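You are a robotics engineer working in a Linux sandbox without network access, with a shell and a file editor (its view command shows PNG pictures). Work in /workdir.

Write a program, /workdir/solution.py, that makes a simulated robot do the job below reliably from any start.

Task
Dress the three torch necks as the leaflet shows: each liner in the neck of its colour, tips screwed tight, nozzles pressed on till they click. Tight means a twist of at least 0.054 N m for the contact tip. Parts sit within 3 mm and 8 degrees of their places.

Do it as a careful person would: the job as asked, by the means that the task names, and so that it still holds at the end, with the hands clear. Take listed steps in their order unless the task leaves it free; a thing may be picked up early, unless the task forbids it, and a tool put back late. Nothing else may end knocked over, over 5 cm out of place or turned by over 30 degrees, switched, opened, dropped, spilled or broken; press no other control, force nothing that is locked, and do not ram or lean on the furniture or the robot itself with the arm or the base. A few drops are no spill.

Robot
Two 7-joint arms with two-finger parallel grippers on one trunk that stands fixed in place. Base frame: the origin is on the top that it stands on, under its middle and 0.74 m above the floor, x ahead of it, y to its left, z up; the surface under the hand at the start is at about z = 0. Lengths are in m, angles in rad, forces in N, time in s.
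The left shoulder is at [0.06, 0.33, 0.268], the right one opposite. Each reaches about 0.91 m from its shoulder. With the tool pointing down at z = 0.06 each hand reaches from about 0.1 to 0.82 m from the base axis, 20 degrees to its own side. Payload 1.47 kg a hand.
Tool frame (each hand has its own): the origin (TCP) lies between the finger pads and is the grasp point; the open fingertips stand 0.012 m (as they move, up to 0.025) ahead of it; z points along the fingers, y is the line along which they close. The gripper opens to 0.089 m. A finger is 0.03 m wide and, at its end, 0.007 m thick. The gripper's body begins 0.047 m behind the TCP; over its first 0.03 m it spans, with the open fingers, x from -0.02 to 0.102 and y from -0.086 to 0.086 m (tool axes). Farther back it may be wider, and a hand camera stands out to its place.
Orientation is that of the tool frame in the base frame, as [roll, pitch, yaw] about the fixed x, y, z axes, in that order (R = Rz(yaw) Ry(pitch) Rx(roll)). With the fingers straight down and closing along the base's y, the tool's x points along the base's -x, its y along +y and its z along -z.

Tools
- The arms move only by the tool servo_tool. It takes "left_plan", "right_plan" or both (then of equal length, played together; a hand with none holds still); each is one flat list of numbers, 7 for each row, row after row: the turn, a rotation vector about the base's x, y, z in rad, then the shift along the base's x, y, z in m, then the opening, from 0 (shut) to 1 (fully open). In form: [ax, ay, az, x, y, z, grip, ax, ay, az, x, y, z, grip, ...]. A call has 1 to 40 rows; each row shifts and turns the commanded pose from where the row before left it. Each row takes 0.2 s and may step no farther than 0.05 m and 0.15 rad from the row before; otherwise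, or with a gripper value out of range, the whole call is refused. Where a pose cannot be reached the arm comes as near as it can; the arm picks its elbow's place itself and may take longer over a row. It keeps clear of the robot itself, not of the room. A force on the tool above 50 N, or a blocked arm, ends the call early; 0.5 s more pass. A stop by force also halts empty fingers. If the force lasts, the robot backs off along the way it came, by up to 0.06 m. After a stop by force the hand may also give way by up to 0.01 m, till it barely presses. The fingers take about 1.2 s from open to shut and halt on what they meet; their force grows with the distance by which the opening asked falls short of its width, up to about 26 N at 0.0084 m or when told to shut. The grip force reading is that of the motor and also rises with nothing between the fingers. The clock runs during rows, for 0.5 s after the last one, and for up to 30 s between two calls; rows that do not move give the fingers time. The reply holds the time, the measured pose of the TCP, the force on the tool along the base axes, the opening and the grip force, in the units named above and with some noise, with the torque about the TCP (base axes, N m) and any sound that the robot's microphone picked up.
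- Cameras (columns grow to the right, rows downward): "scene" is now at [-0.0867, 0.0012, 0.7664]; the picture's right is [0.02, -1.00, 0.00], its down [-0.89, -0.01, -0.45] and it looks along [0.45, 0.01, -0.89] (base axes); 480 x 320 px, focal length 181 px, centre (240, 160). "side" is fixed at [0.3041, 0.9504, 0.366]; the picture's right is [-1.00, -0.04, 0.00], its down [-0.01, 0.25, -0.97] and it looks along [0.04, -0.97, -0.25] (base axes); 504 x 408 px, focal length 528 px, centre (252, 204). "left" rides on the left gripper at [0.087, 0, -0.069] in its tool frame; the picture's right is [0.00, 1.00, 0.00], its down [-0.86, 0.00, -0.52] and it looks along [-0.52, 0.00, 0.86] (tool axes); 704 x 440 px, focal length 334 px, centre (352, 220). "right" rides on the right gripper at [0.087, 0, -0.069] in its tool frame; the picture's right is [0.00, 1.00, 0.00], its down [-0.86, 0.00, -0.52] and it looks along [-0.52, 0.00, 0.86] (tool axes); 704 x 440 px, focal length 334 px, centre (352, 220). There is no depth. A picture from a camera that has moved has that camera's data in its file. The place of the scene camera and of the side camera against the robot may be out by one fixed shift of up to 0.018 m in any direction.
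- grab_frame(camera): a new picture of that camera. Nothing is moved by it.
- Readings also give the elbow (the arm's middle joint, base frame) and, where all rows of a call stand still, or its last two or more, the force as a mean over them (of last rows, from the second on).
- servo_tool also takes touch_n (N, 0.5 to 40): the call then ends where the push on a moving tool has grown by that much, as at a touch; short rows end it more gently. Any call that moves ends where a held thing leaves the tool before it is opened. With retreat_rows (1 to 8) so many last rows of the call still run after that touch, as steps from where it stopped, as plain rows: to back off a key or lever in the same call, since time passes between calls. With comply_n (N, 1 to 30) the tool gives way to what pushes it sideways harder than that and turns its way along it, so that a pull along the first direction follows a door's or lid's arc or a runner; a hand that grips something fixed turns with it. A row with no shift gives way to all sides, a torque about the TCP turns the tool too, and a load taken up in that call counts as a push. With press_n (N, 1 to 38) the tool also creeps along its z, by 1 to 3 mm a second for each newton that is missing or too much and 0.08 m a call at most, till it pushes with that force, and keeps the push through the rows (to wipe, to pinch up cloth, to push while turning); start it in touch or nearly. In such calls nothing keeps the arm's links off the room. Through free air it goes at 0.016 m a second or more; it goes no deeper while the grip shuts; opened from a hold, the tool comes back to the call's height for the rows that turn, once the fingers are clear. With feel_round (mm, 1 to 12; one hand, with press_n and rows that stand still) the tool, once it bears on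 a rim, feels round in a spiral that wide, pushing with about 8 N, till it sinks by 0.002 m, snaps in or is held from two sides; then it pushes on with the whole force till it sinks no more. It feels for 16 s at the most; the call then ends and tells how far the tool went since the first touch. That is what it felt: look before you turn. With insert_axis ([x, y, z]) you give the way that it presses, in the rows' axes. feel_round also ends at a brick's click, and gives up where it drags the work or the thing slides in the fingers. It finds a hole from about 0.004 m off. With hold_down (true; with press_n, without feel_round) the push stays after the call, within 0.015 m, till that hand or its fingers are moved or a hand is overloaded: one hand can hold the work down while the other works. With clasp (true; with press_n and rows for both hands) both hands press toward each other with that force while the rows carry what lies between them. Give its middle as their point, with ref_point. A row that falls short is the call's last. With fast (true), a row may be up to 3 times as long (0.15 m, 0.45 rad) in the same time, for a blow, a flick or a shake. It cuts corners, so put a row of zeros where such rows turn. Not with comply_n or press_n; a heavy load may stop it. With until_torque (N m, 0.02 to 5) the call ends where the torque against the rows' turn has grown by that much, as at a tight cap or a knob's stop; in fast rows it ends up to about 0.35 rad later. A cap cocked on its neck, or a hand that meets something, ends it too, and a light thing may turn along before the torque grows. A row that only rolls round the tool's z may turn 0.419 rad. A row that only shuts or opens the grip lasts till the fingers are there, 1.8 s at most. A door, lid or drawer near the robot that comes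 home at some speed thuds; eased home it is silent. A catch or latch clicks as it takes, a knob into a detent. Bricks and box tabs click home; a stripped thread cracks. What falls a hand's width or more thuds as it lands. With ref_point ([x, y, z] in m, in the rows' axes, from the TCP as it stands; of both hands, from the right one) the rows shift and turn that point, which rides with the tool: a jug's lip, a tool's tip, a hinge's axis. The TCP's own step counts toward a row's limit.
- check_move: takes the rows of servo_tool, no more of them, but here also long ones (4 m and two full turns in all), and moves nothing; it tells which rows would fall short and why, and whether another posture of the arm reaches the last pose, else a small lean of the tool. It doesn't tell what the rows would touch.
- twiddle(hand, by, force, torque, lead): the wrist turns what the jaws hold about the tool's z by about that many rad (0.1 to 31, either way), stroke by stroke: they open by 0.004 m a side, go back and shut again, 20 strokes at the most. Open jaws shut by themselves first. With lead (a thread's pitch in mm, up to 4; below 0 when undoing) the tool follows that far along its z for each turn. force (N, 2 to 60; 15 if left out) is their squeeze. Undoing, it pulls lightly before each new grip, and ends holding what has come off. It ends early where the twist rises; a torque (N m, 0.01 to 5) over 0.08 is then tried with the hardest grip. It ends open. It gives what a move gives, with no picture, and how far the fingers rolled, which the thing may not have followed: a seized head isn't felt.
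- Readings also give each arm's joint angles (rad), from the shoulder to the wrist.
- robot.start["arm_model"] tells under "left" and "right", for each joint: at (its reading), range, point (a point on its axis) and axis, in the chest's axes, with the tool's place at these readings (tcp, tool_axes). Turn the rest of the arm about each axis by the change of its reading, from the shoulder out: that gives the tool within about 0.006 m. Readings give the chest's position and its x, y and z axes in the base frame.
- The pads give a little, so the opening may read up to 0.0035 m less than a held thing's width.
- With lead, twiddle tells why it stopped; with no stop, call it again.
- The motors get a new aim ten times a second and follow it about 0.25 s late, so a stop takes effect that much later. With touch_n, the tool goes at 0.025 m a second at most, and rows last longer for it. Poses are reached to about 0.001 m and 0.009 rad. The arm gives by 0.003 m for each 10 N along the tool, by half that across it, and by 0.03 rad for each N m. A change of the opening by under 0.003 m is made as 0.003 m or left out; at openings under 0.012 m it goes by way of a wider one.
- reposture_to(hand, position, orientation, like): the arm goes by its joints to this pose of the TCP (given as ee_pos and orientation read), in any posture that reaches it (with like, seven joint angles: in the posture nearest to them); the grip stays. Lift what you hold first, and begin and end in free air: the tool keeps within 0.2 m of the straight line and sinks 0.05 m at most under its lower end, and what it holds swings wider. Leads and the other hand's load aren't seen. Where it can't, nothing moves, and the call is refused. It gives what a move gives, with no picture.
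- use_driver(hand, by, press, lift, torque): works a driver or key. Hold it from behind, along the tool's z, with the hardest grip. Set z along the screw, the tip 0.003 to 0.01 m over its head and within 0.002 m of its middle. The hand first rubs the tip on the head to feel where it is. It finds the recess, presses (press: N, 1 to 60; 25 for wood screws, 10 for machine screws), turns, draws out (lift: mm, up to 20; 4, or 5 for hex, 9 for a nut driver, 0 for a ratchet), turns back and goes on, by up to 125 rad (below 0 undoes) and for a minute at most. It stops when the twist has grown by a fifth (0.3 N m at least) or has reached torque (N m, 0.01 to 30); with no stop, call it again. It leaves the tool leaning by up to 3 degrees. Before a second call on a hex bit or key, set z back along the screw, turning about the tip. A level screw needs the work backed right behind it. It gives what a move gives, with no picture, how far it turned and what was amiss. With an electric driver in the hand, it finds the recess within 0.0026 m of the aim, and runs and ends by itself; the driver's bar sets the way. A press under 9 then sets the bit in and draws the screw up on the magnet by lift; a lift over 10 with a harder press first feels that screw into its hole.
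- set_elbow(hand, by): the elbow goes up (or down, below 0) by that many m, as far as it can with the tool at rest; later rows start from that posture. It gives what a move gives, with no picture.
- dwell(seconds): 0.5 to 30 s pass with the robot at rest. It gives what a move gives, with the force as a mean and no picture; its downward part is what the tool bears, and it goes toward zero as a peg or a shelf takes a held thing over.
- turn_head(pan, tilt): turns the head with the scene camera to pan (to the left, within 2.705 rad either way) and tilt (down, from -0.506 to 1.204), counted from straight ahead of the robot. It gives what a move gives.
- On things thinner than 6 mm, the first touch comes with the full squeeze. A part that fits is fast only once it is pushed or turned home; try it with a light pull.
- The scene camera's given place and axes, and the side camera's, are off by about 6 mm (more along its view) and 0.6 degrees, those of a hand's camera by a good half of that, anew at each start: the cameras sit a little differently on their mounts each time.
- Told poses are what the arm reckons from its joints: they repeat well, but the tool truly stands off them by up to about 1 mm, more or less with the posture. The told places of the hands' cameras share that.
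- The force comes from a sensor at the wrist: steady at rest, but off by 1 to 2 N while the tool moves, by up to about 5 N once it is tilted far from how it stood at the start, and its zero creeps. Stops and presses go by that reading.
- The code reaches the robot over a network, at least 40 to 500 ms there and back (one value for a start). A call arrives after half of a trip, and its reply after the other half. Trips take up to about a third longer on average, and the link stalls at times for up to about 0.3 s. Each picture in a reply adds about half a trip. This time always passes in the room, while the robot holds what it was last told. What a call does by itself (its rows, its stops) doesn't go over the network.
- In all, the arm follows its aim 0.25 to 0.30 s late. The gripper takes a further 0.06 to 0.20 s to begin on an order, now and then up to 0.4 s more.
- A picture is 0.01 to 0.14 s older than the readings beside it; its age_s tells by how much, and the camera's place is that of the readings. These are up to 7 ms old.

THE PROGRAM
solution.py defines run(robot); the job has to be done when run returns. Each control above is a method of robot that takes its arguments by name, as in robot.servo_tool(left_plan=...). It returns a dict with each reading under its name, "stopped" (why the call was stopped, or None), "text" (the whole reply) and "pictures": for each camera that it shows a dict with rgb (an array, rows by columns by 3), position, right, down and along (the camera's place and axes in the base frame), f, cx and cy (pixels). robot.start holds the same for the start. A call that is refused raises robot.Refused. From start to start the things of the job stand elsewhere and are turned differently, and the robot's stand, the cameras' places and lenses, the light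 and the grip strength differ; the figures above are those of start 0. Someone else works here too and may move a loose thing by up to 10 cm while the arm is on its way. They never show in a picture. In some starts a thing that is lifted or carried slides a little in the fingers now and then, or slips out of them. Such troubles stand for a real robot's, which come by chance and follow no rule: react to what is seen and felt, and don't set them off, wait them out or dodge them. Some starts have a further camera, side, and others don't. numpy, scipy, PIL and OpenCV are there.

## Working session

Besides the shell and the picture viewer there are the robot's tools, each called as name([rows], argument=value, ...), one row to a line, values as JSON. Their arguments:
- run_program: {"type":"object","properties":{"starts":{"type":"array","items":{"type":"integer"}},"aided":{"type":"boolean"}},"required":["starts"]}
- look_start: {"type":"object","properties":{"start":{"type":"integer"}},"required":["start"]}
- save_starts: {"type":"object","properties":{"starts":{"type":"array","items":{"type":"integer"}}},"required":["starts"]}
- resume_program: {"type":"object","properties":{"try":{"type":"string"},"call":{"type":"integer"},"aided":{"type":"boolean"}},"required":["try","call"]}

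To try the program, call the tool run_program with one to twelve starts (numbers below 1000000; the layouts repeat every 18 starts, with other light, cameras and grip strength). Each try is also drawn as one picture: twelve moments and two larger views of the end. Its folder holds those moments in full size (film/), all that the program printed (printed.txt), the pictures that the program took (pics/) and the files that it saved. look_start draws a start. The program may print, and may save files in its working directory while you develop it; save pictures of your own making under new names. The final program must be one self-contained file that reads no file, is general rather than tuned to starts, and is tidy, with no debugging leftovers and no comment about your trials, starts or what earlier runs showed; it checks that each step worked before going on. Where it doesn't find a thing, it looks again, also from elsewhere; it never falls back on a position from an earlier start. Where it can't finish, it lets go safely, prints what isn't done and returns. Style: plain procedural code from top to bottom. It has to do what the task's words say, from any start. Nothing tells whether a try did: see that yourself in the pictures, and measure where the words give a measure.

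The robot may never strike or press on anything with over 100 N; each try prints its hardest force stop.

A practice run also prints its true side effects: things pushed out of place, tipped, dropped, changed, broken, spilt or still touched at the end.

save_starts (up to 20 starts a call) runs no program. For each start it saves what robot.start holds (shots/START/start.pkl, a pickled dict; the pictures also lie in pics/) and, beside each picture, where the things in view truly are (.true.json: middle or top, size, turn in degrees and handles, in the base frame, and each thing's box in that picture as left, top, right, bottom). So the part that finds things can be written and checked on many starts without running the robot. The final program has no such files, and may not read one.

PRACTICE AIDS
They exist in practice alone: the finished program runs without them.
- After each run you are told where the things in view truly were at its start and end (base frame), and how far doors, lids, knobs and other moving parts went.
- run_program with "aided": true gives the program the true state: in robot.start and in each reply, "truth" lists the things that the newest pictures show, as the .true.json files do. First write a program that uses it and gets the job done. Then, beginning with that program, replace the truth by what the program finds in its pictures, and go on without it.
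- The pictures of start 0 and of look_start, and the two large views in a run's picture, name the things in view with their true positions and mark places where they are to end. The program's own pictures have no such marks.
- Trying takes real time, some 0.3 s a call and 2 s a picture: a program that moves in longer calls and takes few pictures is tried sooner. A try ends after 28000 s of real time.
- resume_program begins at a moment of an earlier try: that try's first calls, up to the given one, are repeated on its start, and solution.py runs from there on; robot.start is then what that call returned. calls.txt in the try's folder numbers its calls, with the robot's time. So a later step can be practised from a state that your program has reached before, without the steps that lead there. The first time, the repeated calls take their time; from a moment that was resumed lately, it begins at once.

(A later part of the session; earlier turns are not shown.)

```bash
cd /workdir && cat src/10_geometry.py src/30_shapes.py; cat dev/ed.py dev/load.py dev/x5.py dev/build.sh
```

```text
"""Dress three torch necks with liners, rings, diffusers, contact tips and nozzles.

The hand cameras find the necks and the parts by fitting their shapes to the pictures. Each part is picked up, passed
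to the other hand where it lies the wrong way for its neck, lined up under both cameras, lowered by touch and then
measured on its seat. Tips are screwed down till the wrist feels the twist, nozzles pushed till they click.
"""
import re
from contextlib import suppress
from itertools import product

import cv2
import numpy as np
from scipy.spatial.transform import Rotation

MM = 0.001
X, Y, Z = np.eye(3)
DOWN = np.diag([-1.0, 1.0, -1.0])
HANDS = ("left", "right")
OPEN = 0.0888


# ---------------------------------------------------------------- geometry

def unit(v):
    v = np.asarray(v, float)
    return v / (np.linalg.norm(v, axis=-1, keepdims=True) + 1e-12)


def norm(v):
    return np.linalg.norm(v, axis=-1)


def turn(vector):
    return Rotation.from_rotvec(vector).as_matrix()


def rotvec(R):
    return Rotation.from_matrix(R).as_rotvec()


def pose(R=np.eye(3), p=(0, 0, 0)):
    T = np.eye(4)
    T[:3, :3] = R
    T[:3, 3] = p
    return T


def inverse(T):
    return pose(T[:3, :3].T, -T[:3, :3].T @ T[:3, 3])


def apply(T, points):
    return np.asarray(points) @ T[:3, :3].T + T[:3, 3]


def shifted(T, shift):
    return pose(T[:3, :3], T[:3, 3] + shift)


def frame(axis, hint=(0.6, 0.48, 0.64)):
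    """Axes with z along `axis` and x as near to `hint` as can be."""
    z = unit(axis)
    y = unit(np.cross(z, hint))
    return np.stack([np.cross(y, z), y, z], axis=-1)


def ramp(values, zero, one):
    return np.clip((values - zero) / (one - zero), 0, 1)


def grid(*axes):
    return np.stack(np.meshgrid(*axes, indexing="ij"), axis=-1)


def heading(angle):
    return np.stack([np.cos(angle), np.sin(angle), 0.0 * angle], axis=-1)


def swing(a, b):
    """The shortest rotation that takes direction a to direction b."""
    axis = np.cross(a, b)
    return turn(unit(axis) * np.arctan2(norm(axis), np.dot(a, b)))


def box(T, low, high):
    """A box between two corners given in the axes of T: its pose and its half sizes."""
    low, high = np.array(low, float), np.array(high, float)
    return T @ pose(p=(low + high) / 2), np.abs(high - low) / 2


def stack(boxes):
    return np.array([b[0] for b in boxes]), np.array([b[1] for b in boxes])


def point_gaps(points, boxes):
    """Distance of each point from each box."""
    poses, halves = stack(boxes)
    local = np.einsum("...mi,mij->...mj", points[..., None, :] - poses[:, :3, 3], poses[:, :3, :3])
    outside = np.abs(local) - halves
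    return norm(np.maximum(outside, 0)) + np.minimum(outside.max(-1), 0)


def box_gaps(frames, carried, boxes):
    """Least gap between the boxes and the boxes carried square in each of the frames (separating axes)."""
    own_poses, own_halves = stack(carried)
    gaps = np.full(len(frames), 1.0)
    own = frames[:, :3, :3].transpose(0, 2, 1)
    reach = (norm(own_poses[:, :3, 3]) + norm(own_halves)).max()
    distances = point_gaps(frames[:, :3, 3], boxes)
    for (T, half), distance in zip(boxes, distances.T):
        near = distance < reach + 0.04
        a, b = own[near], T[:3, :3].T
        crossed = unit(np.cross(a[:, :, None], b[None, None]).reshape(-1, 9, 3))
        axes = np.concatenate([a, np.broadcast_to(b, a.shape), crossed], axis=1)
        local = axes @ a.transpose(0, 2, 1)
        apart = np.abs(axes @ (frames[near, :3, 3] - T[:3, 3])[..., None] + local @ own_poses[:, :3, 3].T)
        apart -= np.abs(local) @ own_halves.T + (np.abs(axes @ b.T) @ half)[..., None]
        apart[norm(axes) < 0.5] = -1
        gaps[near] = np.minimum(gaps[near], apart.max(1).min(1))
    return gaps


def box_hits(origin, directions, T, half):
    """How far the rays run till they meet the box; infinite where they miss."""
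    start = apply(inverse(T), origin)
    along = directions @ T[:3, :3] + 1e-12
    a, b = (-half - start) / along, (half - start) / along
    enter, leave = np.minimum(a, b).max(-1), np.maximum(a, b).min(-1)
    return np.where((enter < leave) & (enter > 0), enter, np.inf)


def ball_hits(origin, directions, centre, size):
    along = directions @ (centre - origin)
    depth = size ** 2 - norm(centre - origin) ** 2 + along ** 2
    return np.where((depth > 0) & (along > size), along - np.sqrt(np.abs(depth)), np.inf)


def climb(score, starts, spread, rounds=5, count=80):
    """The best row found by trying rows ever closer around the best ones so far, and its score."""
    random = np.random.default_rng(len(starts))
    rows = np.array(starts, float)
    for level in range(rounds):
        leaders = rows[np.argsort(-score(rows))[:max(1, 6 - 2 * level)]]
        tries = leaders[np.arange(count) % len(leaders)]
        rows = np.vstack([leaders, tries + random.normal(size=tries.shape) * spread * 0.6 ** level])
    scores = score(rows)
    return rows[scores.argmax()], scores.max()


def fittest(found):
    """Of some rows, each with its score, the best."""
    return max(found, key=lambda pair: pair[1])


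# ---------------------------------------------------------------- shapes of the parts

# Outer profile from foot to top as (height, radius), and the bores at the foot and at the top, in mm.
LINER = ([(0, 2.5), (50, 2.5)], (0, 0))
SHAPES = {
    "blue liner": LINER, "red liner": LINER, "yellow liner": LINER,
    "ring": ([(0, 11.5), (12, 11.5)], (7.3, 7.3)),
    "diffuser": ([(0, 10), (14, 10)], (7.3, 7.3)),
    "tip": ([(0, 6.6), (14, 6.6), (14, 6), (25.4, 6), (37.2, 3.6)], (4.5, 0)),
    "nozzle": ([(0, 12.8), (12, 12.8), (12, 12), (32, 12), (54, 9.3)], (0, 7.6)),
    "collar": ([(77, 11.2), (92, 11.2)], (0, 0)),
    "stem": ([(92, 6.85), (117, 6.85), (118.5, 5.65), (118.5, 4.25), (127, 4.0)], (0, 0)),
}
# The height of each part's foot when it is home, and how much of its length the fingers leave bare to put it there.
SEATS = {"blue liner": 0.092, "red liner": 0.092, "yellow liner": 0.092,
         "ring": 0.092, "diffuser": 0.104, "tip": 0.118, "nozzle": 0.104}
BARE = {"blue liner": 0.034, "red liner": 0.034, "yellow liner": 0.034,
        "ring": 0.003, "diffuser": 0.004, "tip": 0.016, "nozzle": 0.027}


def profile(kind):
    return np.array(SHAPES[kind][0], float) * MM


def length(kind):
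    return profile(kind)[-1, 0]


def radius(kind):
    return profile(kind)[:, 1].max()


def middle(kind, T):
    return apply(T, length(kind) / 2 * Z)


def part_box(kind, T, margin=0.0):
    r = radius(kind) + margin
    return box(T, [-r, -r, profile(kind)[0, 0] - margin], [r, r, length(kind) + margin])


def flipped(kind, T):
    """The same room taken up, end for end."""
    return T @ pose(turn(np.pi * X), length(kind) * Z)


def inside_solid(kind, points, eyes):
    """Whether the way from each point to its eye leads through the solid; all in the solid's axes."""
    heights, radii = profile(kind).T
    rays = eyes[:, None] - points
    nearest = -(points[..., :2] * rays[..., :2]).sum(-1) / ((rays[..., :2] ** 2).sum(-1) + 1e-12)
    levels = (heights - points[..., 2:]) / (rays[..., 2:] + 1e-12)
    steps = np.concatenate([np.maximum(nearest, 2e-4)[..., None], levels], axis=-1)
    probes = points[..., None, :] + steps[..., None] * rays[..., None, :]
    wall = np.interp(probes[..., 2], heights + np.linspace(-1e-6, 1e-6, len(heights)), radii, left=0, right=0)
    off_axis = norm(probes[..., :2])
    through_bore = (off_axis[..., 1:] < (min(SHAPES[kind][1]) + 0.1) * MM).all(-1)
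    return ((steps > 1e-4) & (steps < 1) & (off_axis < wall - 0.2 * MM)).any(-1) & ~through_bore


def contour(kind, eyes, spacing):
    """Points on the edges that a round solid shows to each eye, their directions, which are seen, which bound it."""
    corners = profile(kind)
    bearing, distance = np.arctan2(eyes[:, 1], eyes[:, 0])[:, None], norm(eyes[:, :2])[:, None] + 1e-9
    points, tangents, seen, bounding = [], [], [], []

    def add(angles, r, h, tangent, visible, outer):
        c, s = np.cos(angles), np.sin(angles)
        points.append(np.stack([r * c, r * s, h + 0 * c], -1))
        outward, around, up = tangent
        tangents.append(np.stack([outward * c - around * s, outward * s + around * c, up + 0 * c], -1))
        seen.append(np.broadcast_to(visible, c.shape))
        bounding.append(np.broadcast_to(outer, c.shape))

    for low, high in zip(corners, corners[1:]):
        count = int((high[0] - low[0]) / spacing)
        if count:
            h, r = (low + (np.arange(count)[:, None] + 0.5) / count * (high - low)).T
            slope = (high[1] - low[1]) / (high[0] - low[0])
            cosine = (r + (eyes[:, 2:] - h) * slope) / distance
            for side in (1, -1):
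                add(bearing + side * np.arccos(np.clip(cosine, -1, 1)), r, h, (slope, 0, 1), np.abs(cosine) < 1, True)
    faces = unit(np.diff(np.vstack([corners[0] * [1, 0], corners, corners[-1] * [1, 0]]), axis=0))
    for (h, r), below, above in zip(corners, faces, faces[1:]):
        if below[1] * above[0] - below[0] * above[1] > 0.4:
            angles = bearing + np.linspace(0, 2 * np.pi, max(8, int(6.28 * r / spacing)), endpoint=False)
            facing = [face[0] * (distance * np.cos(angles - bearing) - r) - face[1] * (eyes[:, 2:] - h) > 0
                      for face in (below, above)]
            add(angles, r, h, (0, 1, 0), facing[0] | facing[1], facing[0] != facing[1])
    for bore, h, side in zip(np.array(SHAPES[kind][1]) * MM, corners[[0, -1], 0], (-1, 1)):
        if bore:
            angles = bearing + np.linspace(0, 2 * np.pi, max(8, int(4 * bore / spacing)), endpoint=False)
            rise = side * (eyes[:, 2:] - h)
            through = 2 * min(SHAPES[kind][1]) * MM * np.cos(angles - bearing) * rise > 1.1 * length(kind) * distance
            add(angles, bore, h, (0, 1, 0), (rise > 0.3 * distance) | ((rise < 0) & through), False)
    return tuple(np.concatenate(column, axis=1) for column in (points, tangents, seen, bounding))
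import glob,sys
def rep(old,new,count=1):
    hits=[f for f in sorted(glob.glob('/workdir/src/*.py'))+['/workdir/dev/debug.py'] if old in open(f).read()]
    if len(hits)!=1 or (count==1 and open(hits[0]).read().count(old)!=1): print('!! FAILED',len(hits),repr(old[:70])); return
    s=open(hits[0]).read(); open(hits[0],'w').write(s.replace(old,new))
def fn(name,new):
    """replace a whole top-level function"""
    for f in sorted(glob.glob('/workdir/src/*.py')):
        s=open(f).read(); k=s.find('\ndef '+name+'(')
        if k>=0:
            e=s.find('\n\n\n',k+1); e=len(s)-1 if e<0 else e
            open(f,'w').write(s[:k+1]+new.strip('\n')+s[e:] if new.strip() else s[:k-2]+s[e:]); return
    print('!! NO FUNCTION',name)
import pickle,glob,time,json,sys,os
for f in sorted(glob.glob('/workdir/src/*.py')): exec(compile(open(f).read(),f,'exec'))
np.set_printoptions(suppress=True,linewidth=200)
def mvec(M):
    D=inverse(CAMERA)@M; return (np.r_[D[:3,3],rotvec(D[:3,:3])]*1000).round(2)
def mount_of(m):
    m=np.array(m)*1e-3
    return CAMERA@pose(turn(m[3:]),m[:3])
def truths(layout):
    T={}
    for f in glob.glob(f'/workdir/shots/{layout%18}/pics/*.true.json'):
        for t in json.load(open(f))['things']: T[(t['name'],tuple(t['centre']))]=t
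    out=[]
    for t in T.values():
        n=t['name']; k=n.replace(' wire','') if 'liner' in n else n.split()[-1]
        if k=='leaflet': out.append((k,t)); continue
        a=heading(np.radians(t['yaw'])) if t['tilt']>45 else Z
        out.append((k,pose(frame(a,X if a[2] else Z),np.array(t['centre'])-a*length(k)/2)))
    return out
def bgr(view,sc=1): return cv2.resize((np.clip(view['rgb'][...,::-1],0,1)*255).astype(np.uint8),None,fx=sc,fy=sc,interpolation=cv2.INTER_CUBIC)
def dots(im,uv,sc=1,col=(0,0,255),r=0):
    for u in (np.reshape(uv,(-1,2))+.5)*sc-.5:
        if abs(u).max()<1e4: cv2.circle(im,(int(round(u[0])),int(round(u[1]))),r,col,-1)
def drawbox(im,view,b,sc=1,col=(0,255,0)):
    T,h=b; C=np.array([[i,j,k] for i in(-1,1) for j in(-1,1) for k in(-1,1)])
    P=apply(T,C*h)
    if apply(inverse(view['camera']),P)[:,2].min()<.01: return
    uv=project(view,P)
    for i in range(8):
        for j in range(i):
            if abs(C[i]-C[j]).sum()==2: cv2.line(im,tuple(((uv[i]*sc+.5)).astype(int)),tuple((uv[j]*sc+.5).astype(int)),col,1,cv2.LINE_AA)
def tile(ims,cols):
    h=max(i.shape[0] for i in ims); w=max(i.shape[1] for i in ims); M=np.zeros((-(-len(ims)//cols)*h,cols*w,3),np.uint8)
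    for k,i in enumerate(ims): M[k//cols*h:k//cols*h+i.shape[0],k%cols*w:k%cols*w+i.shape[1]]=i
    return M
def fake_job(layout,dressed=()):
    st=pickle.load(open(f'/workdir/shots/{layout}/start.pkl','rb')); arms={k:arm_model(st,k) for k in HANDS}
    tr=truths(layout); nb=[T for k,T in tr if k=='blue liner'][0][:3,3]*[1,1,0]; N=nb+[-.065,-.25,0]; lf=[T for k,T in tr if k=='leaflet'][0]
    necks={'blue':N+.085*Y,'red':N,'yellow':N-.085*Y}; T=pose(p=N)
    F=[box(T,[-0.025,-0.137,0],[0.061,0.137,0.008]),box(T,[-0.007,-0.12,0],[0.046,0.12,0.034])]+[box(T @ pose(p=[x, y, 0]), [-0.007, -0.007, 0], [0.007, 0.007, 0.013]) for x, y in product((-0.014, 0.05), (-0.126, 0.126))]+[box(pose(p=f),[-0.009,-0.013,0],[0.038,0.013,0.07]) for f in necks.values()]
    a=np.radians(lf['yaw']+90); TL=pose(turn(a*Z),np.array(lf['centre'])*[1,1,0]-.0965*heading(a))@pose(turn((LEAFLET_LEAN-np.pi/2)*Y))
    F+=bound_boxes(N)+[box(pose(p=nb),[-.017,-.076,0],[.017,.076,.022]),box(TL,[-.004,-.216,-.17],[LEAFLET_SLANT+.008,.216,.004])]
    job={'reading':dict(st),'arms':arms,'held':{h:None for h in HANDS},'necks':necks,'dressed':{c:list(dressed) for c in necks},'stand':stand_boxes(arms),'furniture':F,
      'parts':[{'kind':k,'pose':T,'fit':1} for k,T in tr if k!='leaflet'],'goal':{},'failed':{h:[] for h in HANDS},'random':np.random.default_rng(0),'bias':{h:np.zeros(3) for h in HANDS},'park':{h:park_posture(arms[h]) for h in HANDS}}
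    for h in HANDS: put(job,h,job['park'][h])
    return job
def put(job,h,q):
    T=tool_poses(job['arms'][h],q)[0]; job['reading'].update({h+'_joint angles':q,h+'_ee_pos':T[:3,3],h+'_orientation':Rotation.from_matrix(T[:3,:3]).as_euler('xyz')})
def rundir(r): return sorted(glob.glob(f'/workdir/runs/{r}*'),key=len)[0]
def dumps(r,tags=None):
    d=rundir(r); out=[]
    with open(d+'/dump.pkl','rb') as f:
        while True:
            try: e=pickle.load(f)
            except EOFError: break
            if tags is None or e[0] in tags: out.append(e)
    return out
def revive(r,job,v,neck=None,keep=True):
    f=picfile(r,v['n'])
    v=dict(v); v['rgb']=cv2.GaussianBlur(cv2.imread(f)[...,::-1].astype(np.float32)/255,(0,0),0.6); C=v['camera']
    v['depth']=depth_picture(v,v['boxes']+room_boxes(job,neck=neck,loose=False),v['balls']) if not keep else None
    if keep:
        prepare(job,v,room_boxes(job,neck=neck,loose=False)); v['camera']=C
    return v
def crop(v,pt,half=45,sc=3,marks=()):
    im=bgr(v,sc)
    for P,col in marks: dots(im,project(v,P),sc,col)
    u=((project(v,pt)+.5)*sc).astype(int); H=half*sc
    im=cv2.copyMakeBorder(im,H,H,H,H,0); u=np.clip(u,0,[im.shape[1]-2*H,im.shape[0]-2*H])
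    return im[u[1]:u[1]+2*H,u[0]:u[0]+2*H][::-1,::-1].copy()
def label(im,t): cv2.putText(im,str(t),(2,12),0,.42,(0,255,255),1); return im
def truth_of(tr,kind,p):
    T=[t for t in tr if (t['name'].replace(' wire','') if 'liner' in t['name'] else t['name'].split()[-1])==kind]
    return min(T,key=lambda t:norm(np.array(t['centre'])-p)) if T else None

_PF={}
def picfile(r,n):
    if r not in _PF:
        d=rundir(r); ns=[int(l.split()[0]) for l in open(d+'/log.txt') if l.split()[1:2]==['pic']]
        fs=sorted([f for f in glob.glob(d+'/pics/*.png') if not os.path.basename(f).startswith('000')],key=lambda f:int(os.path.basename(f).split('_')[0]))
        _PF[r]=dict(zip(ns,fs[len(fs)-len(ns):]))
    return _PF[r][n]

def renew(job,r):
    """give a dumped job the present arm model"""
    lay=int(rundir(r).split('start')[-1])%18; old=job['arms']
    for h in HANDS:
        a=old[h]; st={'arm_model':{h:{'point':a['points'],'axis':a['axes'],'tool_axes':a['tool'][:3,:3].T,'tcp':a['tool'][:3,3],'at':a['at'],'range':a['range']}},'chest axes':np.eye(3),'chest position':np.zeros(3)}
        old[h]=arm_model(st,h)
    job['stand']=stand_boxes(old); return job

# ---- drill: parts let go at hard spots
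_R=np.random.default_rng(); _C={}
class _Next(BaseException): pass
def _spot(job,kind):
    N=job['necks']['red']; r=radius(kind)+1*MM; u=_R.uniform; k=_R.choice(['bar','bar','rear','behind','front','end','block','leaflet','flange'])
    yaw=np.pi/2+u(-.15,.15)
    if k=='bar': p=N+[u(0,.04),_R.choice([-1,1])*u(.03,.055),.034]; yaw=u(0,6.3)
    if k=='rear': p=N+[.046+r,u(-.1,.1),.008]
    if k=='behind': p=N+[.061+r+u(0,.004),u(-.1,.1),0]
    if k=='front': p=N+[-.025-r-u(-.012,.004),u(-.1,.1),.008]
    if k=='end': p=N+[u(-.01,.05),_R.choice([-1,1])*(.137+r),0]; yaw-=np.pi/2
    if k=='block': p=N+[.065+_R.choice([-1,1])*(.017+r),.25+u(-.05,.05),0]
    if k=='leaflet': T,h=job['furniture'][-2]; p=apply(T,[-h[0],u(-.17,.17),h[2]])*[1,1,0]-(r+.003)*X
    if k=='flange': f=job['arms'][_R.choice(HANDS)]['foot']; a=-np.sign(f[1])*u(0,1); p=f+(.066+r)*heading(a); yaw=a+np.pi/2
    return k,p,yaw
def _drop(job,hand):
    H=job['held'][hand]; kind=H['kind']; k,p,yaw=_spot(job,kind); targets=[]; costs=[]
    for _ in range(6000):
        l=_R.uniform(0,.9); R=turn(l*heading(_R.uniform(0,6.3)))@turn(_R.uniform(0,6.3)*Z)@DOWN; ax=R@H['pose'][:3,2]; up=_R.uniform(0,.07); rise=min(1,abs(ax[2]))
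        c=p+(up+rise*length(kind)/2+np.sqrt(1-rise**2)*radius(kind))*Z
        targets.append(pose(R,c-R@middle(kind,H['pose']))); costs.append(150*up+(6*(1-abs(ax@heading(yaw))) if length(kind)>.03 else 6*(1-rise)))
    park(job,other(hand)); targets=np.array(targets)
    postures,costs=rate_poses(job,hand,targets,costs,APPROACH*Z,gripper_boxes(H['width']+.006)+finger_boxes(H['width']),room_boxes(job),arm_body(job,other(hand)),clear=2.5*MM)
    T=targets[go_to_best(job,hand,np.array([shifted(T,APPROACH*Z) for T in targets]),postures,costs)]
    move(job,hand,T,.004,touch_n=3); c=apply(tool_pose(job,hand),middle(kind,H['pose']))
    for q in job['parts']:
        if q['kind']==kind and q['fit']>SURE: q['spare']=True; q['due']=1e9
    let_go(job,hand,.006); move_by(job,hand,APPROACH*Z); note_loss(job,kind,c)
    job['robot'].grab_frame(camera=hand); _C.update(n=_S['n'],k=0,drops=_C['drops']+1)
    log('@@ drop',kind,k,'rel',_mm(c-job['necks']['red'],0),_near(kind,c*[1,1,0]))
    raise Slip('dropped')
def believed(job,kind): return [p for p in job['parts'] if p['kind']==kind and p['fit']>SURE and not p.get('spare')]
_pick=pick
def pick(job,kind):
    _pick(job,kind); h=holder(job)
    if job['held'][h]['kind']!=kind: return
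    if _C['n']: log('@@ recovered',kind,_S['n']-_C['n'],'calls',_C['k'],'troubles'); _C['n']=0
    if _C['drops']>=_C['max']: put_down(job,h); raise _Next
    _drop(job,h)
def print(*a,**k):
    if 'file' in k: return _print(*a,**k)
    log('!!!',*a); _C['k']=_C.get('k',0)+1
    if __import__('sys').exc_info()[0] in(ValueError,KeyError,IndexError): log('!!! CRASHLIKE',_tb.format_exc())
    if _C['k']>9: raise Hopeless('chaos limit')
_scan=scan
def scan(job,*a):
    if _C.get('n') and _S['n']-_C['n']>200: raise Hopeless('chaos search limit')
    _scan(job,*a)
def _run(robot):
    job=new_job(robot); survey(job)
    for kind,n in [(c+' liner',2) for c in _R.permutation(NECK_COLOURS)[:1]]+[(k,2) for k in('ring','diffuser','tip','nozzle')]:
        _C.update(drops=0,max=n,n=0,k=0)
        for p in job['parts']: p.pop('spare',0); p.pop('due',0)
        try: dress(job,str(kind),'red')
        except _Next: pass
        except Hopeless as e:
            log('@@ FAILED',kind,e); _C.update(max=0,k=-20); let_go_safely(job)
#!/bin/bash
# build.sh [debug [RUN CALL [experiment.py]]]
cd /workdir; cat src/*.py > solution.py
[ "$1" = debug ] && cat dev/debug.py >> solution.py
if [ -n "$2" ]; then python3 - "$2" "$3" >> solution.py <<'P'
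import sys,pickle,base64,zlib,glob
d=glob.glob(f'/workdir/runs/{sys.argv[1]}*')[0]; f=open(d+'/dump.pkl','rb'); n=int(sys.argv[2]); job=None
while True:
    try: e=pickle.load(f)
    except EOFError: break
    if e[0] in('dress','mark','height') and e[1]==n: job=e[2][0]
assert job is not None
print('import base64,zlib\n_JOB=_pk.loads(zlib.decompress(base64.b64decode(%r)))'%base64.b64encode(zlib.compress(pickle.dumps(job))))
print(f'''_S['n']={n}
def new_job(robot):
    _JOB['robot']=robot; _S['job']=_JOB; return _JOB
def survey(job): pass
''')
P
fi
[ -n "$4" ] && cat "$4" >> solution.py
python3 -c "compile(open('/workdir/solution.py').read(),'s','exec')"
```

```bash
cd /workdir && cat src/60_motion.py
```

```text
# ---------------------------------------------------------------- keeping clear

TABLE = box(np.eye(4), [-1, -1, -0.2], [1, 1, 0])
OPEN_GRIPPER = gripper_boxes(OPEN)
# The hand as the robot reckons it near an arm's post, whatever the opening: fingers, links, camera and back.
GUARDED_HAND = [box(np.eye(4), np.array(a) * MM, np.array(b) * MM) for a, b in (
    ([-12.5, 46, -46], [12.5, 49.5, 8.5]), ([-12.5, -46, -46], [12.5, -49.5, 8.5]), ([-14, -82, -46], [14, 82, -150]),
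    ([68, -15, -73], [103, 15, -105]), ([-58, -25, -85], [0, 25, -150]))]
# The postures that are tried: the twist of the upper arm, and the way the wrist is turned over.
POSTURES = [(0, 0), (0.6, 0), (-0.6, 0), (1.2, 0), (-1.2, 0), *product((0.5, -0.5), (1, -1))]


class Trouble(Exception):
    """A step didn't go as planned."""


class Slip(Trouble):
    """A part left the fingers."""


class Refusal(Trouble):
    """The robot didn't take an order."""


class Hopeless(Exception):
    """A part can't be fitted at all."""


# What a step is tried again after: a trouble, or a search or a fit that had nothing to work on.
SETBACKS = (Trouble, ValueError, LookupError)


def other(hand):
    return HANDS[1 - HANDS.index(hand)]


def tool_pose(job, hand):
    reading = job["reading"]
    return pose(Rotation.from_euler("xyz", reading[hand + "_orientation"]).as_matrix(), reading[hand + "_ee_pos"])


def joints_of(job, hand):
    return np.array(job["reading"][hand + "_joint angles"])


def opening(job, hand):
    return job["reading"][hand + "_grip_width"]


def placed(T, boxes):
    return [(T @ own, half) for own, half in boxes]


def hand_boxes(job, hand, width=None):
    """The gripper and what it holds, in the tool frame."""
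    held = job["held"][hand]
    load = [part_box(held["kind"], held["pose"], 2 * MM)] if held else []
    return gripper_boxes(opening(job, hand) if width is None else width) + load


def neck_boxes(job, colour):
    """A neck with what it wears."""
    T = pose(p=job["necks"][colour])
    boxes = [box(T, [-0.013, -0.013, 0.06], [0.013, 0.013, 0.119]),
             box(T, [-0.005, -0.005, 0.119], [0.005, 0.005, STUD_TOP])]
    return boxes + [part_box(kind, shifted(T, SEATS[kind] * Z))
                    for kind in job["dressed"][colour] if SEATS[kind] + length(kind) > STUD_TOP]


def room_boxes(job, part=None, neck=None, loose=True):
    """All that stands on the table, but for one part or one neck."""
    boxes = job["stand"] + job["furniture"]
    boxes += [b for colour in job["necks"] if colour != neck for b in neck_boxes(job, colour)]
    return boxes + [part_box(p["kind"], p["pose"]) for p in job["parts"] if loose and p is not part and p["fit"] > SURE]


def arm_body(job, hand, joints=None):
    """An arm in some posture as obstacle: its gripper's boxes, its balls' centres and their radii."""
    arm = job["arms"][hand]
    tool = tool_pose(job, hand) if joints is None else tool_poses(arm, joints)[0]
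    centres = arm_balls(arm, joints_of(job, hand) if joints is None else joints)[0]
    return placed(tool, hand_boxes(job, hand)), centres, arm["radii"]


def ball_gaps(tools, carried, centres, radii):
    """For each pose of the tool, the least gap between the boxes that it carries and the balls."""
    return (point_gaps((centres - tools[:, None, :3, 3]) @ tools[:, :3, :3], carried).min(2) - radii).min(1)


def post_gaps(job, tools):
    return np.minimum(*(ball_gaps(tools, GUARDED_HAND, arm["post"], arm["girth"]) for arm in job["arms"].values()))


def body_gaps(job, hand, joints, carried, boxes, body):
    """For each posture, the arm's least gap to the boxes, and with the gripper's to `body` and to the arms' posts."""
    arm, (other_boxes, other_centres, other_radii) = job["arms"][hand], body
    tools, balls, radii, links = tool_poses(arm, joints), arm_balls(arm, joints), arm["radii"], arm["links"]
    moving, trunk = arm["real"] & (links >= 2), arm["real"] & (links <= 2)

    def apart(own, centres, sizes):
        return (norm(balls[:, own, None] - centres[..., None, :, :]) - radii[own, None] - sizes).min((1, 2))

    def from_boxes(own, others):
        return (point_gaps(balls[:, own], others).min(2) - radii[own]).min(1)

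    return np.min([from_boxes(moving, boxes + [TABLE]), from_boxes(links >= 2, other_boxes),
                   apart(links >= 2, other_centres, other_radii),
                   apart(links >= 5, balls[:, links <= 1], radii[links <= 1]) + 4 * MM,
                   ball_gaps(tools, carried, other_centres, other_radii),
                   ball_gaps(tools, carried, balls[:, trunk], radii[trunk]),
                   post_gaps(job, tools) + 1 * MM, box_gaps(tools, carried, other_boxes)], axis=0)


def rate_poses(job, hand, targets, costs, ways, carried, boxes, body, clear=1.5 * MM, keep=160):
    """Postures and costs for working at each target and moving on by its `way`; infinite cost where it can't."""
    arm = job["arms"][hand]
    ways = np.broadcast_to(ways, (len(targets), 3))
    costs, postures = np.array(costs, float), np.zeros((len(targets), 7))
    costs[(box_gaps(targets, carried[:12], [TABLE]) < 0.7 * MM) | (post_gaps(job, targets) < 3 * MM)] = np.inf
    gaps, sunk_table = np.ones(len(targets)), (shifted(TABLE[0], -0.012 * Z), TABLE[1])
    for share in (0, 0.3, 0.6, 1):
        live = np.isfinite(costs) & (gaps > clear)
        frames = targets[live].copy()
        frames[:, :3, 3] += share * ways[live]
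        gaps[live] = np.minimum(gaps[live], box_gaps(frames, carried, boxes + [sunk_table]))
    costs += np.where(gaps > clear, 3 * ramp(gaps, clear + 0.01, 0) ** 2, np.inf)
    rated = np.full(len(targets), np.inf)
    order = np.argsort(costs)[:np.isfinite(costs).sum()]
    for first in range(0, len(order), keep):
        if rated.min() < costs[order[first]] + 0.5:
            break
        for twist, wrist in POSTURES:
            extra, batch = abs(twist) + 0.5 * abs(wrist), order[first:first + keep]
            batch = batch[costs[batch] + extra < np.minimum(rated[batch], rated.min() + 2)]
            if not len(batch):
                continue
            far = targets[batch].copy()
            far[:, :3, 3] += ways[batch]
            seeds = elbow_up_seeds(arm, targets[batch], twist, wrist)
            near_joints, near_ok = solve_joints(arm, targets[batch], seeds, 16)
            far_joints, far_ok = solve_joints(arm, far, near_joints, 5)
            gap = np.minimum(*(body_gaps(job, hand, q, carried, boxes, body) for q in (near_joints, far_joints)))
            margin = np.minimum(*(joint_margin(arm, q) for q in (near_joints, far_joints)))
            margin = np.minimum(margin, np.minimum(near_joints[:, 3] - 0.35, np.abs(near_joints[:, 5]) - 0.1))
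            cost = (costs[batch] + extra + 4 * ramp(gap, 0.04, 0) ** 2 + 2 * ramp(margin, 0.5, 0) ** 2
                    + 0.06 * np.abs(far_joints - joints_of(job, hand)).sum(1)
                    + sum(3 * ramp(norm(far_joints - failed), 0.7, 0.2) for failed in job["failed"][hand]))
            possible = near_ok & far_ok & (gap > 4 * MM) & (margin > 0.08) & (norm(far_joints - near_joints) < 1.2)
            better = possible & (cost < rated[batch])
            rated[batch[better]], postures[batch[better]] = cost[better], far_joints[better]
    return postures, rated


# ---------------------------------------------------------------- moving

def call(job, control, **arguments):
    """Use one of the robot's controls and keep its readings; a held part that is gone is a trouble."""
    try:
        reply = job["reading"] = getattr(job["robot"], control)(**arguments)
    except job["robot"].Refused as reason:
        job["aim"] = {hand: tool_pose(job, hand) for hand in HANDS}
        raise Refusal(str(reason)) from None
    job["clicked"] |= bool(re.search("heard.*(snap|click)", reply["text"]))
    for hand, held in job["held"].items():
        if held and abs(opening(job, hand) - held["width"]) > max(3 * MM, 0.3 * held["width"]):
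            job["held"][hand], job["aim"][hand] = None, tool_pose(job, hand)
            note_loss(job, held["kind"], apply(tool_pose(job, hand), middle(held["kind"], held["pose"])))
            raise Slip(f"the {held['kind']} left the fingers")
    return reply


def rows_to(job, hand, target, step):
    aim = job["aim"][hand]
    change = np.concatenate([rotvec(target[:3, :3] @ aim[:3, :3].T), target[:3, 3] - aim[:3, 3]])
    count = int(np.clip(np.ceil(max(norm(change[:3]) / 0.12, norm(change[3:]) / step)), 1, 40))
    return {hand + "_plan": [*map(float, change / count), job["grip"][hand]] * count}


def move(job, hand, target, step=0.02, **options):
    """Take the tool straight to the target; False where a touch ended the move before it."""
    begin, rows = job["aim"][hand], rows_to(job, hand, target, step)
    job["aim"][hand] = target
    reply = call(job, "servo_tool", **rows, **options)
    now = tool_pose(job, hand)
    if "leant on" in reply["text"]:
        job["aim"][hand] = now
        raise Trouble(f"the {hand} arm touched something")
    if "left the tool" in (reply["stopped"] or "") and not job["held"][hand]:
        job["aim"][hand] = now
        return move(job, hand, target, step, **options)
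    if reply["stopped"]:
        way = unit(target[:3, 3] - begin[:3, 3])
        job["aim"][hand] = shifted(begin, way * np.dot(now[:3, 3] - begin[:3, 3], way))
        if "touch_n" not in options:
            job["aim"][hand] = now
            raise Trouble(f"the {hand} arm was stopped")
    elif "out of reach" in reply["text"] and norm(now[:3, 3] - target[:3, 3]) > 2 * MM:
        job["aim"][hand] = now
        raise Trouble(f"the {hand} arm fell short")
    elif "touch_n" not in options and norm(now[:3, 3] - target[:3, 3]) > 1.6 * MM:
        job["aim"][hand] = pose(target[:3, :3], now[:3, 3])
    return not reply["stopped"]


def move_by(job, hand, shift, step=0.02, **options):
    return move(job, hand, shifted(job["aim"][hand], shift), step, **options)


def can_move(job, hand, target):
    return "fall short" not in job["robot"].check_move(**rows_to(job, hand, target, 0.015))["text"]


def settle(job, hand, point, goal):
    """Where a point given in the tool's axes reads as farther from its goal than the arm's play, shift the tool."""
    for _ in range(2):
        error = goal - apply(tool_pose(job, hand), point)
        if norm(error * [1, 1, 0.5]) < 1 * MM or not move_by(job, hand, 0.6 * error, 0.002, touch_n=5):
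            break


def set_grip(job, hand, width):
    if abs(min(width, OPEN) - job["grip"][hand] * OPEN) > 0.5 * MM:
        job["grip"][hand] = min(1.0, float(width / OPEN))
        call(job, "servo_tool", **{hand + "_plan": [0, 0, 0, 0, 0, 0, job["grip"][hand]]})


def raised(arm, joints, height):
    """The posture that holds the tool as this one does, but no lower than the height."""
    T = tool_poses(arm, joints)
    T[0, 2, 3] = max(T[0, 2, 3], height)
    found, ok = solve_joints(arm, T, [joints])
    return found[0] if ok[0] and joint_margin(arm, found[0]) > 0.02 and norm(found[0] - joints) < 2 else joints


def steps_between(a, b):
    return np.linspace(a, b, int(np.abs(b - a).max() / 0.04) + 2)


def grown_route(arm, begin, goal, room, random):
    """A route found by growing trees of postures from both ends till they meet, or None."""
    def branch(tree, toward, reach):
        twig = min(tree, key=lambda twig: norm(twig[-1] - toward))
        path = steps_between(twig[-1], toward)[:reach]
        free = np.append(room(path) > 0.55, False).argmin()
        if free > 2 or free == len(path):
            tree.append(twig + [path[free - 1]])
            return tree[-1]

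    trees = [[[begin]], [[goal]]]
    for k in range(500):
        near = trees[k % 2][random.integers(len(trees[k % 2]))][-1]
        toward = raised(arm, near + random.normal(size=7) * random.uniform(0.1, 1.2), random.uniform(0, 0.45))
        own = branch(trees[k % 2], np.clip(toward, *(arm["range"] + [0.1, -0.1]).T), 30)
        far = own and branch(trees[1 - k % 2], own[-1], 200)
        if far and norm(far[-1] - own[-1]) < 1e-6:
            route = (own + far[-2::-1])[::-1 if k % 2 else 1]
            short = [0]
            while short[-1] < len(route) - 1:
                clear = [i for i in range(short[-1] + 2, len(route))
                         if room(steps_between(route[short[-1]], route[i])).min() > 0.55]
                short.append(max(clear, default=short[-1] + 1))
            return [route[i] for i in short]
    return None


def free_way(job, hand, goal):
    """Postures by which the arm gets to the goal clear of everything, or None."""
    arm, begin = job["arms"][hand], joints_of(job, hand)
    boxes, carried, body = room_boxes(job), hand_boxes(job, hand), arm_body(job, other(hand))

    def gaps(path):
        return np.minimum(box_gaps(tool_poses(arm, path), carried, boxes + [TABLE]),
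                          body_gaps(job, hand, path, carried, boxes, body))

    def room(path):
        """What share of the wanted gap each posture keeps; near cramped ends, less is wanted."""
        wanted = np.minimum(0.025, (end_gaps + 0.03 * np.abs(path[:, None] - [begin, goal])[..., :6].max(-1)).min(1))
        return 1 + (gaps(path) - wanted) / np.maximum(wanted, 4 * MM)

    end_gaps = gaps(np.array([begin, goal]))
    routes = [[begin, goal]]
    for height in (0.14, 0.19, 0.24, 0.3, 0.37):
        up, down = raised(arm, begin, height), raised(arm, goal, height)
        routes += [[begin, up, goal], [begin, down, goal], [begin, up, down, goal]]
    shares = []
    for route in routes:
        shares.append(room(np.vstack([steps_between(a, b) for a, b in zip(route, route[1:])])).min())
        if shares[-1] > 0.9:
            break
    return routes[np.argmax(shares)] if max(shares) > 0.5 else grown_route(arm, begin, goal, room, job["random"])


def stops_between(a, b):
    """Postures to stop in; closer ones where the wrist is about straight, as long steps go astray there."""
    straight = min(a[5], b[5]) < 0.3 and max(a[5], b[5]) > -0.3
    count = np.abs(b - a).max() / 0.3 if straight else np.abs(b - a)[:6].max() / 0.9
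    return list(np.linspace(a, b, int(count) + 2)[1:])


def follow_route(job, hand, route, target=None):
    """Take the arm through these postures; `target` is the tool's exact pose in the last."""
    arm, job["goal"][hand] = job["arms"][hand], route[-1]
    stops = [stop for a, b in zip(route, route[1:]) if norm(b - a) > 0.01 for stop in stops_between(a, b)]

    def keep_to(joints):
        found, meant = arm_balls(arm, [joints_of(job, hand), joints])[:, arm["links"] > 2]
        if job["reading"]["stopped"] or norm(found - meant).max() > 0.1:
            job["aim"][hand] = tool_pose(job, hand)
            raise Trouble(f"the {hand} arm didn't keep to its way")

    for count, joints in enumerate(stops or route[-1:], 1):
        T = target if target is not None and count >= len(stops) else tool_poses(arm, joints)[0]
        before, job["aim"][hand] = dict(job["aim"]), T
        try:
            call(job, "reposture_to", hand=hand, position=T[:3, 3].tolist(), like=joints.tolist(),
                 orientation=Rotation.from_matrix(T[:3, :3]).as_euler("xyz").tolist())
        except Refusal:
            job["aim"] = before
            for step in np.linspace(joints_of(job, hand), joints, 4)[1:-1]:
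                move(job, hand, tool_poses(arm, step)[0], 0.03)
                keep_to(step)
            move(job, hand, T, 0.03)
        keep_to(joints)


def travel(job, hand, goal, target=None):
    """Bring the arm through free air into a posture; `target` is the tool's exact pose there."""
    route, job["goal"][hand] = free_way(job, hand, goal), goal
    if route is None and not job["held"][other(hand)] and not parked(job, other(hand)):
        away = free_way(job, other(hand), job["park"][other(hand)])
        if away:
            follow_route(job, other(hand), away)
            route = free_way(job, hand, goal)
    if route is None:
        raise Trouble(f"no free way for the {hand} arm")
    follow_route(job, hand, route, target)


def park_posture(arm):
    """The arm turned out to its side, where its shoulder leaves the other hand the most room."""
    outward = heading(1.6 * np.sign(arm["foot"][1]))
    T = pose(frame(-Z, outward), arm["foot"] + 0.38 * outward + 0.34 * Z)[None]
    return solve_joints(arm, T, elbow_up_seeds(arm, T, 0))[0][0]


def parked(job, hand):
    return norm(joints_of(job, hand) - job["park"][hand]) < 0.2


def park(job, hand):
    if not parked(job, hand):
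        travel(job, hand, job["park"][hand])
```

```bash
cd /workdir && cat src/20_arms.py | sed -n 1,138p; ls -t runs | head -12
```

```text
# ---------------------------------------------------------------- the arms

def arm_model(start, hand):
    """Joint axes of one arm at its start posture, and balls that cover its links.

    The robot keeps its hands farther from an arm's shoulder and foot than their shapes ask: the balls that aren't
    "real", and those of the "post", stand for that.
    """
    model = start["arm_model"][hand]
    chest = pose(np.array(start["chest axes"]).T, start["chest position"])
    points = apply(chest, model["point"])
    axes = unit(np.array(model["axis"]) @ chest[:3, :3].T)
    tool = chest @ pose(turn(rotvec(np.array(model["tool_axes"]).T)), model["tcp"])
    shoulder, upper, elbow, wrist, flange = points[[1, 2, 3, 5, 6]]
    foot, forearm, side = shoulder * [1, 1, 0], axes[4] * np.dot(elbow - wrist, axes[4]), np.sign(axes[0, 2])
    balls = [(0, foot + [-0.006, 0, z], 0.058) for z in np.linspace(0.02, 0.195, 6)]
    balls += [(1, shoulder + k * axes[1], 0.063) for k in (-0.045, 0, 0.045)]
    balls += [(2, shoulder + k * (upper - shoulder), 0.062) for k in (0.3, 0.55, 0.8)]
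    balls += [(3, elbow + k * axes[3], 0.055) for k in (-0.04, 0.04)]
    balls += [(4, wrist + k * forearm, 0.055) for k in (0.9, 0.7, 0.5)]
    balls += [(5, wrist + k * forearm - side * bulge * axes[5], size) for k, bulge, size in (
        (0, 0, 0.063), (0, 0.055, 0.052), (0.2, 0.055, 0.045), (0.35, 0.02, 0.055))]
    balls += [(6, flange - k * tool[:3, 2], 0.046) for k in (0.0, 0.05, 0.1)]
    wider = [(2, shoulder + k * (upper - shoulder) + aside * axes[1], 0.061)
             for k, aside in product((0, 0.18, 0.36), (-0.08, 0.08))]
    wider += [(3, upper + 0.1 * (shoulder - upper) + aside * axes[3], 0.068) for aside in (-0.035, 0.035)]
    links, centres, radii = map(np.array, zip(*balls, *wider))
    return {"points": points, "axes": axes, "at": np.array(model["at"]), "range": np.array(model["range"]),
            "tool": tool, "side": side, "foot": foot,
            "links": links, "centres": centres, "radii": radii, "real": np.arange(len(links)) < len(balls),
            "post": foot + np.array([[17, 0, 51], [-27, 0, 56], [10, 0, 147]]) * MM,
            "girth": np.array([72, 74, 62]) * MM}


def link_motions(arm, joints):
    """For each posture, how the base and the seven links have moved since the start."""
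    angles = np.atleast_2d(joints) - arm["at"]
    motions = np.tile(np.eye(4), (len(angles), 8, 1, 1))
    for i, (point, axis) in enumerate(zip(arm["points"], arm["axes"])):
        K = np.cross(np.eye(3), axis)
        a = angles[:, i, None, None]
        step = motions[:, i + 1]
        step[:, :3, :3] += np.sin(a) * K + (1 - np.cos(a)) * (K @ K)
        step[:, :3, 3] = point - step[:, :3, :3] @ point
        motions[:, i + 1] = motions[:, i] @ step
    return motions


def tool_poses(arm, joints):
    return link_motions(arm, joints)[:, 7] @ arm["tool"]


def arm_balls(arm, joints):
    motions = link_motions(arm, joints)[:, arm["links"]]
    return np.einsum("nkij,kj->nki", motions[..., :3, :3], arm["centres"]) + motions[..., :3, 3]


def solve_joints(arm, targets, seeds, rounds=25):
    """Postures near the seeds that reach the targets, with the upper arm's twist kept; and which ones do."""
    joints = np.array(seeds, float)
    for _ in range(rounds):
        motions = link_motions(arm, joints)
        tool = motions[:, 7] @ arm["tool"]
        error = np.hstack([targets[:, :3, 3] - tool[:, :3, 3],
                           0.2 * rotvec(targets[:, :3, :3] @ tool[:, :3, :3].transpose(0, 2, 1))])
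        axes = np.einsum("nkij,kj->nki", motions[:, :7, :3, :3], arm["axes"])
        points = np.einsum("nkij,kj->nki", motions[:, :7, :3, :3], arm["points"]) + motions[:, :7, :3, 3]
        J = np.concatenate([np.cross(axes, tool[:, None, :3, 3] - points), 0.2 * axes], axis=2)
        J[:, 2] = 0
        normal = J.transpose(0, 2, 1) @ J + 1e-4 * np.eye(6)
        step = (J @ np.linalg.solve(normal, error[..., None]))[..., 0]
        joints += step / np.maximum(1, np.abs(step).max(1, keepdims=True) / 0.5)
    joints[:, 0::2] = (joints[:, 0::2] + np.pi) % (2 * np.pi) - np.pi
    return joints, norm(error) < 0.5 * MM


def elbow_up_seeds(arm, targets, twist, wrist=0):
    """Rough elbow-up postures for the targets; `wrist` is 1 or -1 to turn it over, which reaches closer to the base."""
    reach = targets[:, :3, 3] - 0.247 * targets[:, :3, 2] - arm["points"][1]
    bearing = np.arctan2(reach[:, 1], reach[:, 0])
    seeds = np.tile([0, 0, twist, 1.9, 2.6 * wrist, -0.4 if wrist else 1.2, 0], (len(targets), 1)).astype(float)
    seeds[:, 0] = arm["side"] * bearing
    seeds[:, 1] = 2.6 * (norm(reach[:, :2]) - 0.42)
    seeds[:, 3] = 1.9 - 2.5 * (norm(reach[:, :2]) - 0.4)
    tool = tool_poses(arm, seeds)
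    across = np.einsum("nji,nj->ni", tool[:, :3, :3], targets[:, :3, 0])
    seeds[:, 6] = np.sign(arm["axes"][6] @ arm["tool"][:3, 2]) * np.arctan2(across[:, 1], across[:, 0])
    return seeds


def joint_margin(arm, joints):
    return np.minimum(joints - arm["range"][:, 0], arm["range"][:, 1] - joints).min(-1)


def finger_end(width):
    """How far the fingertips stand ahead of the TCP at this opening."""
    return np.sqrt(0.055 ** 2 - (0.035465 - (OPEN - min(width, OPEN)) / 2) ** 2) - 0.0299


def finger_boxes(width):
    """The two fingers with their ribs, in the tool frame."""
    boxes = []
    for side in (1, -1):
        tip = pose(p=(0, side * width / 2, finger_end(width)))
        boxes.append(box(tip, [-16 * MM, 0, 0], np.array([16, side * 7, -42]) * MM))
        boxes.append(box(tip, np.array([-8, side * 7, -12]) * MM, np.array([8, side * 14, -42]) * MM))
    return boxes


def gripper_boxes(width):
    """Fingers, links, body and camera, in the tool frame."""
    end, half = finger_end(width) / MM, width / MM / 2
    links = 55 + 0.72 * half
    corners = [([-17, -half - 24, end - 42], [17, half + 24, end - 54]),
               ([-19, -half - 36, end - 54], [19, half + 36, end - 70]),
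               ([-18, -links, end - 66], [18, links, -102]),
               ([-28, -55, -55], [28, 55, -90]), ([-40, -55, -90], [40, 55, -155]),
               ([68, -17, -60], [105, 17, -102]), ([30, -8, -80], [85, 8, -132]), ([-59, -22, -78], [-30, 22, -120])]
    return finger_boxes(width) + [box(np.eye(4), np.array(a) * MM, np.array(b) * MM) for a, b in corners]


def disc_boxes(centre, radius, height, count=4):
    """Boxes that together cover an upright cylinder."""
    corner = np.array([radius, np.tan(np.pi / 2 / count) * radius, 0])
    return [box(pose(turn(k * np.pi / count * Z), centre), -corner, corner + height * Z) for k in range(count)]


def stand_boxes(arms):
    """The camera mast, the flanges that the arms stand on, and their plugs."""
    boxes = disc_boxes(np.zeros(3), 0.05, 0.055)
    boxes.append(box(np.eye(4), [-0.09, -0.04, 0.05], [0.06, 0.045, 0.105]))
    boxes.append(box(pose(turn(-0.12 * Y)), [-0.03, -0.025, 0.1], [0.025, 0.025, 0.85]))
    for arm in arms.values():
        boxes += disc_boxes(arm["foot"], 0.063, 0.009, 6)
        boxes.append(box(pose(p=arm["foot"]), [-0.105, -0.04, 0], [-0.04, 0.04, 0.05]))
    return boxes
037_start5
037_start4
037_start2
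037_start7
037_start0
037_start3
037_start1
037_start6
036_start2
036_start9
036_start13
036_start0
```

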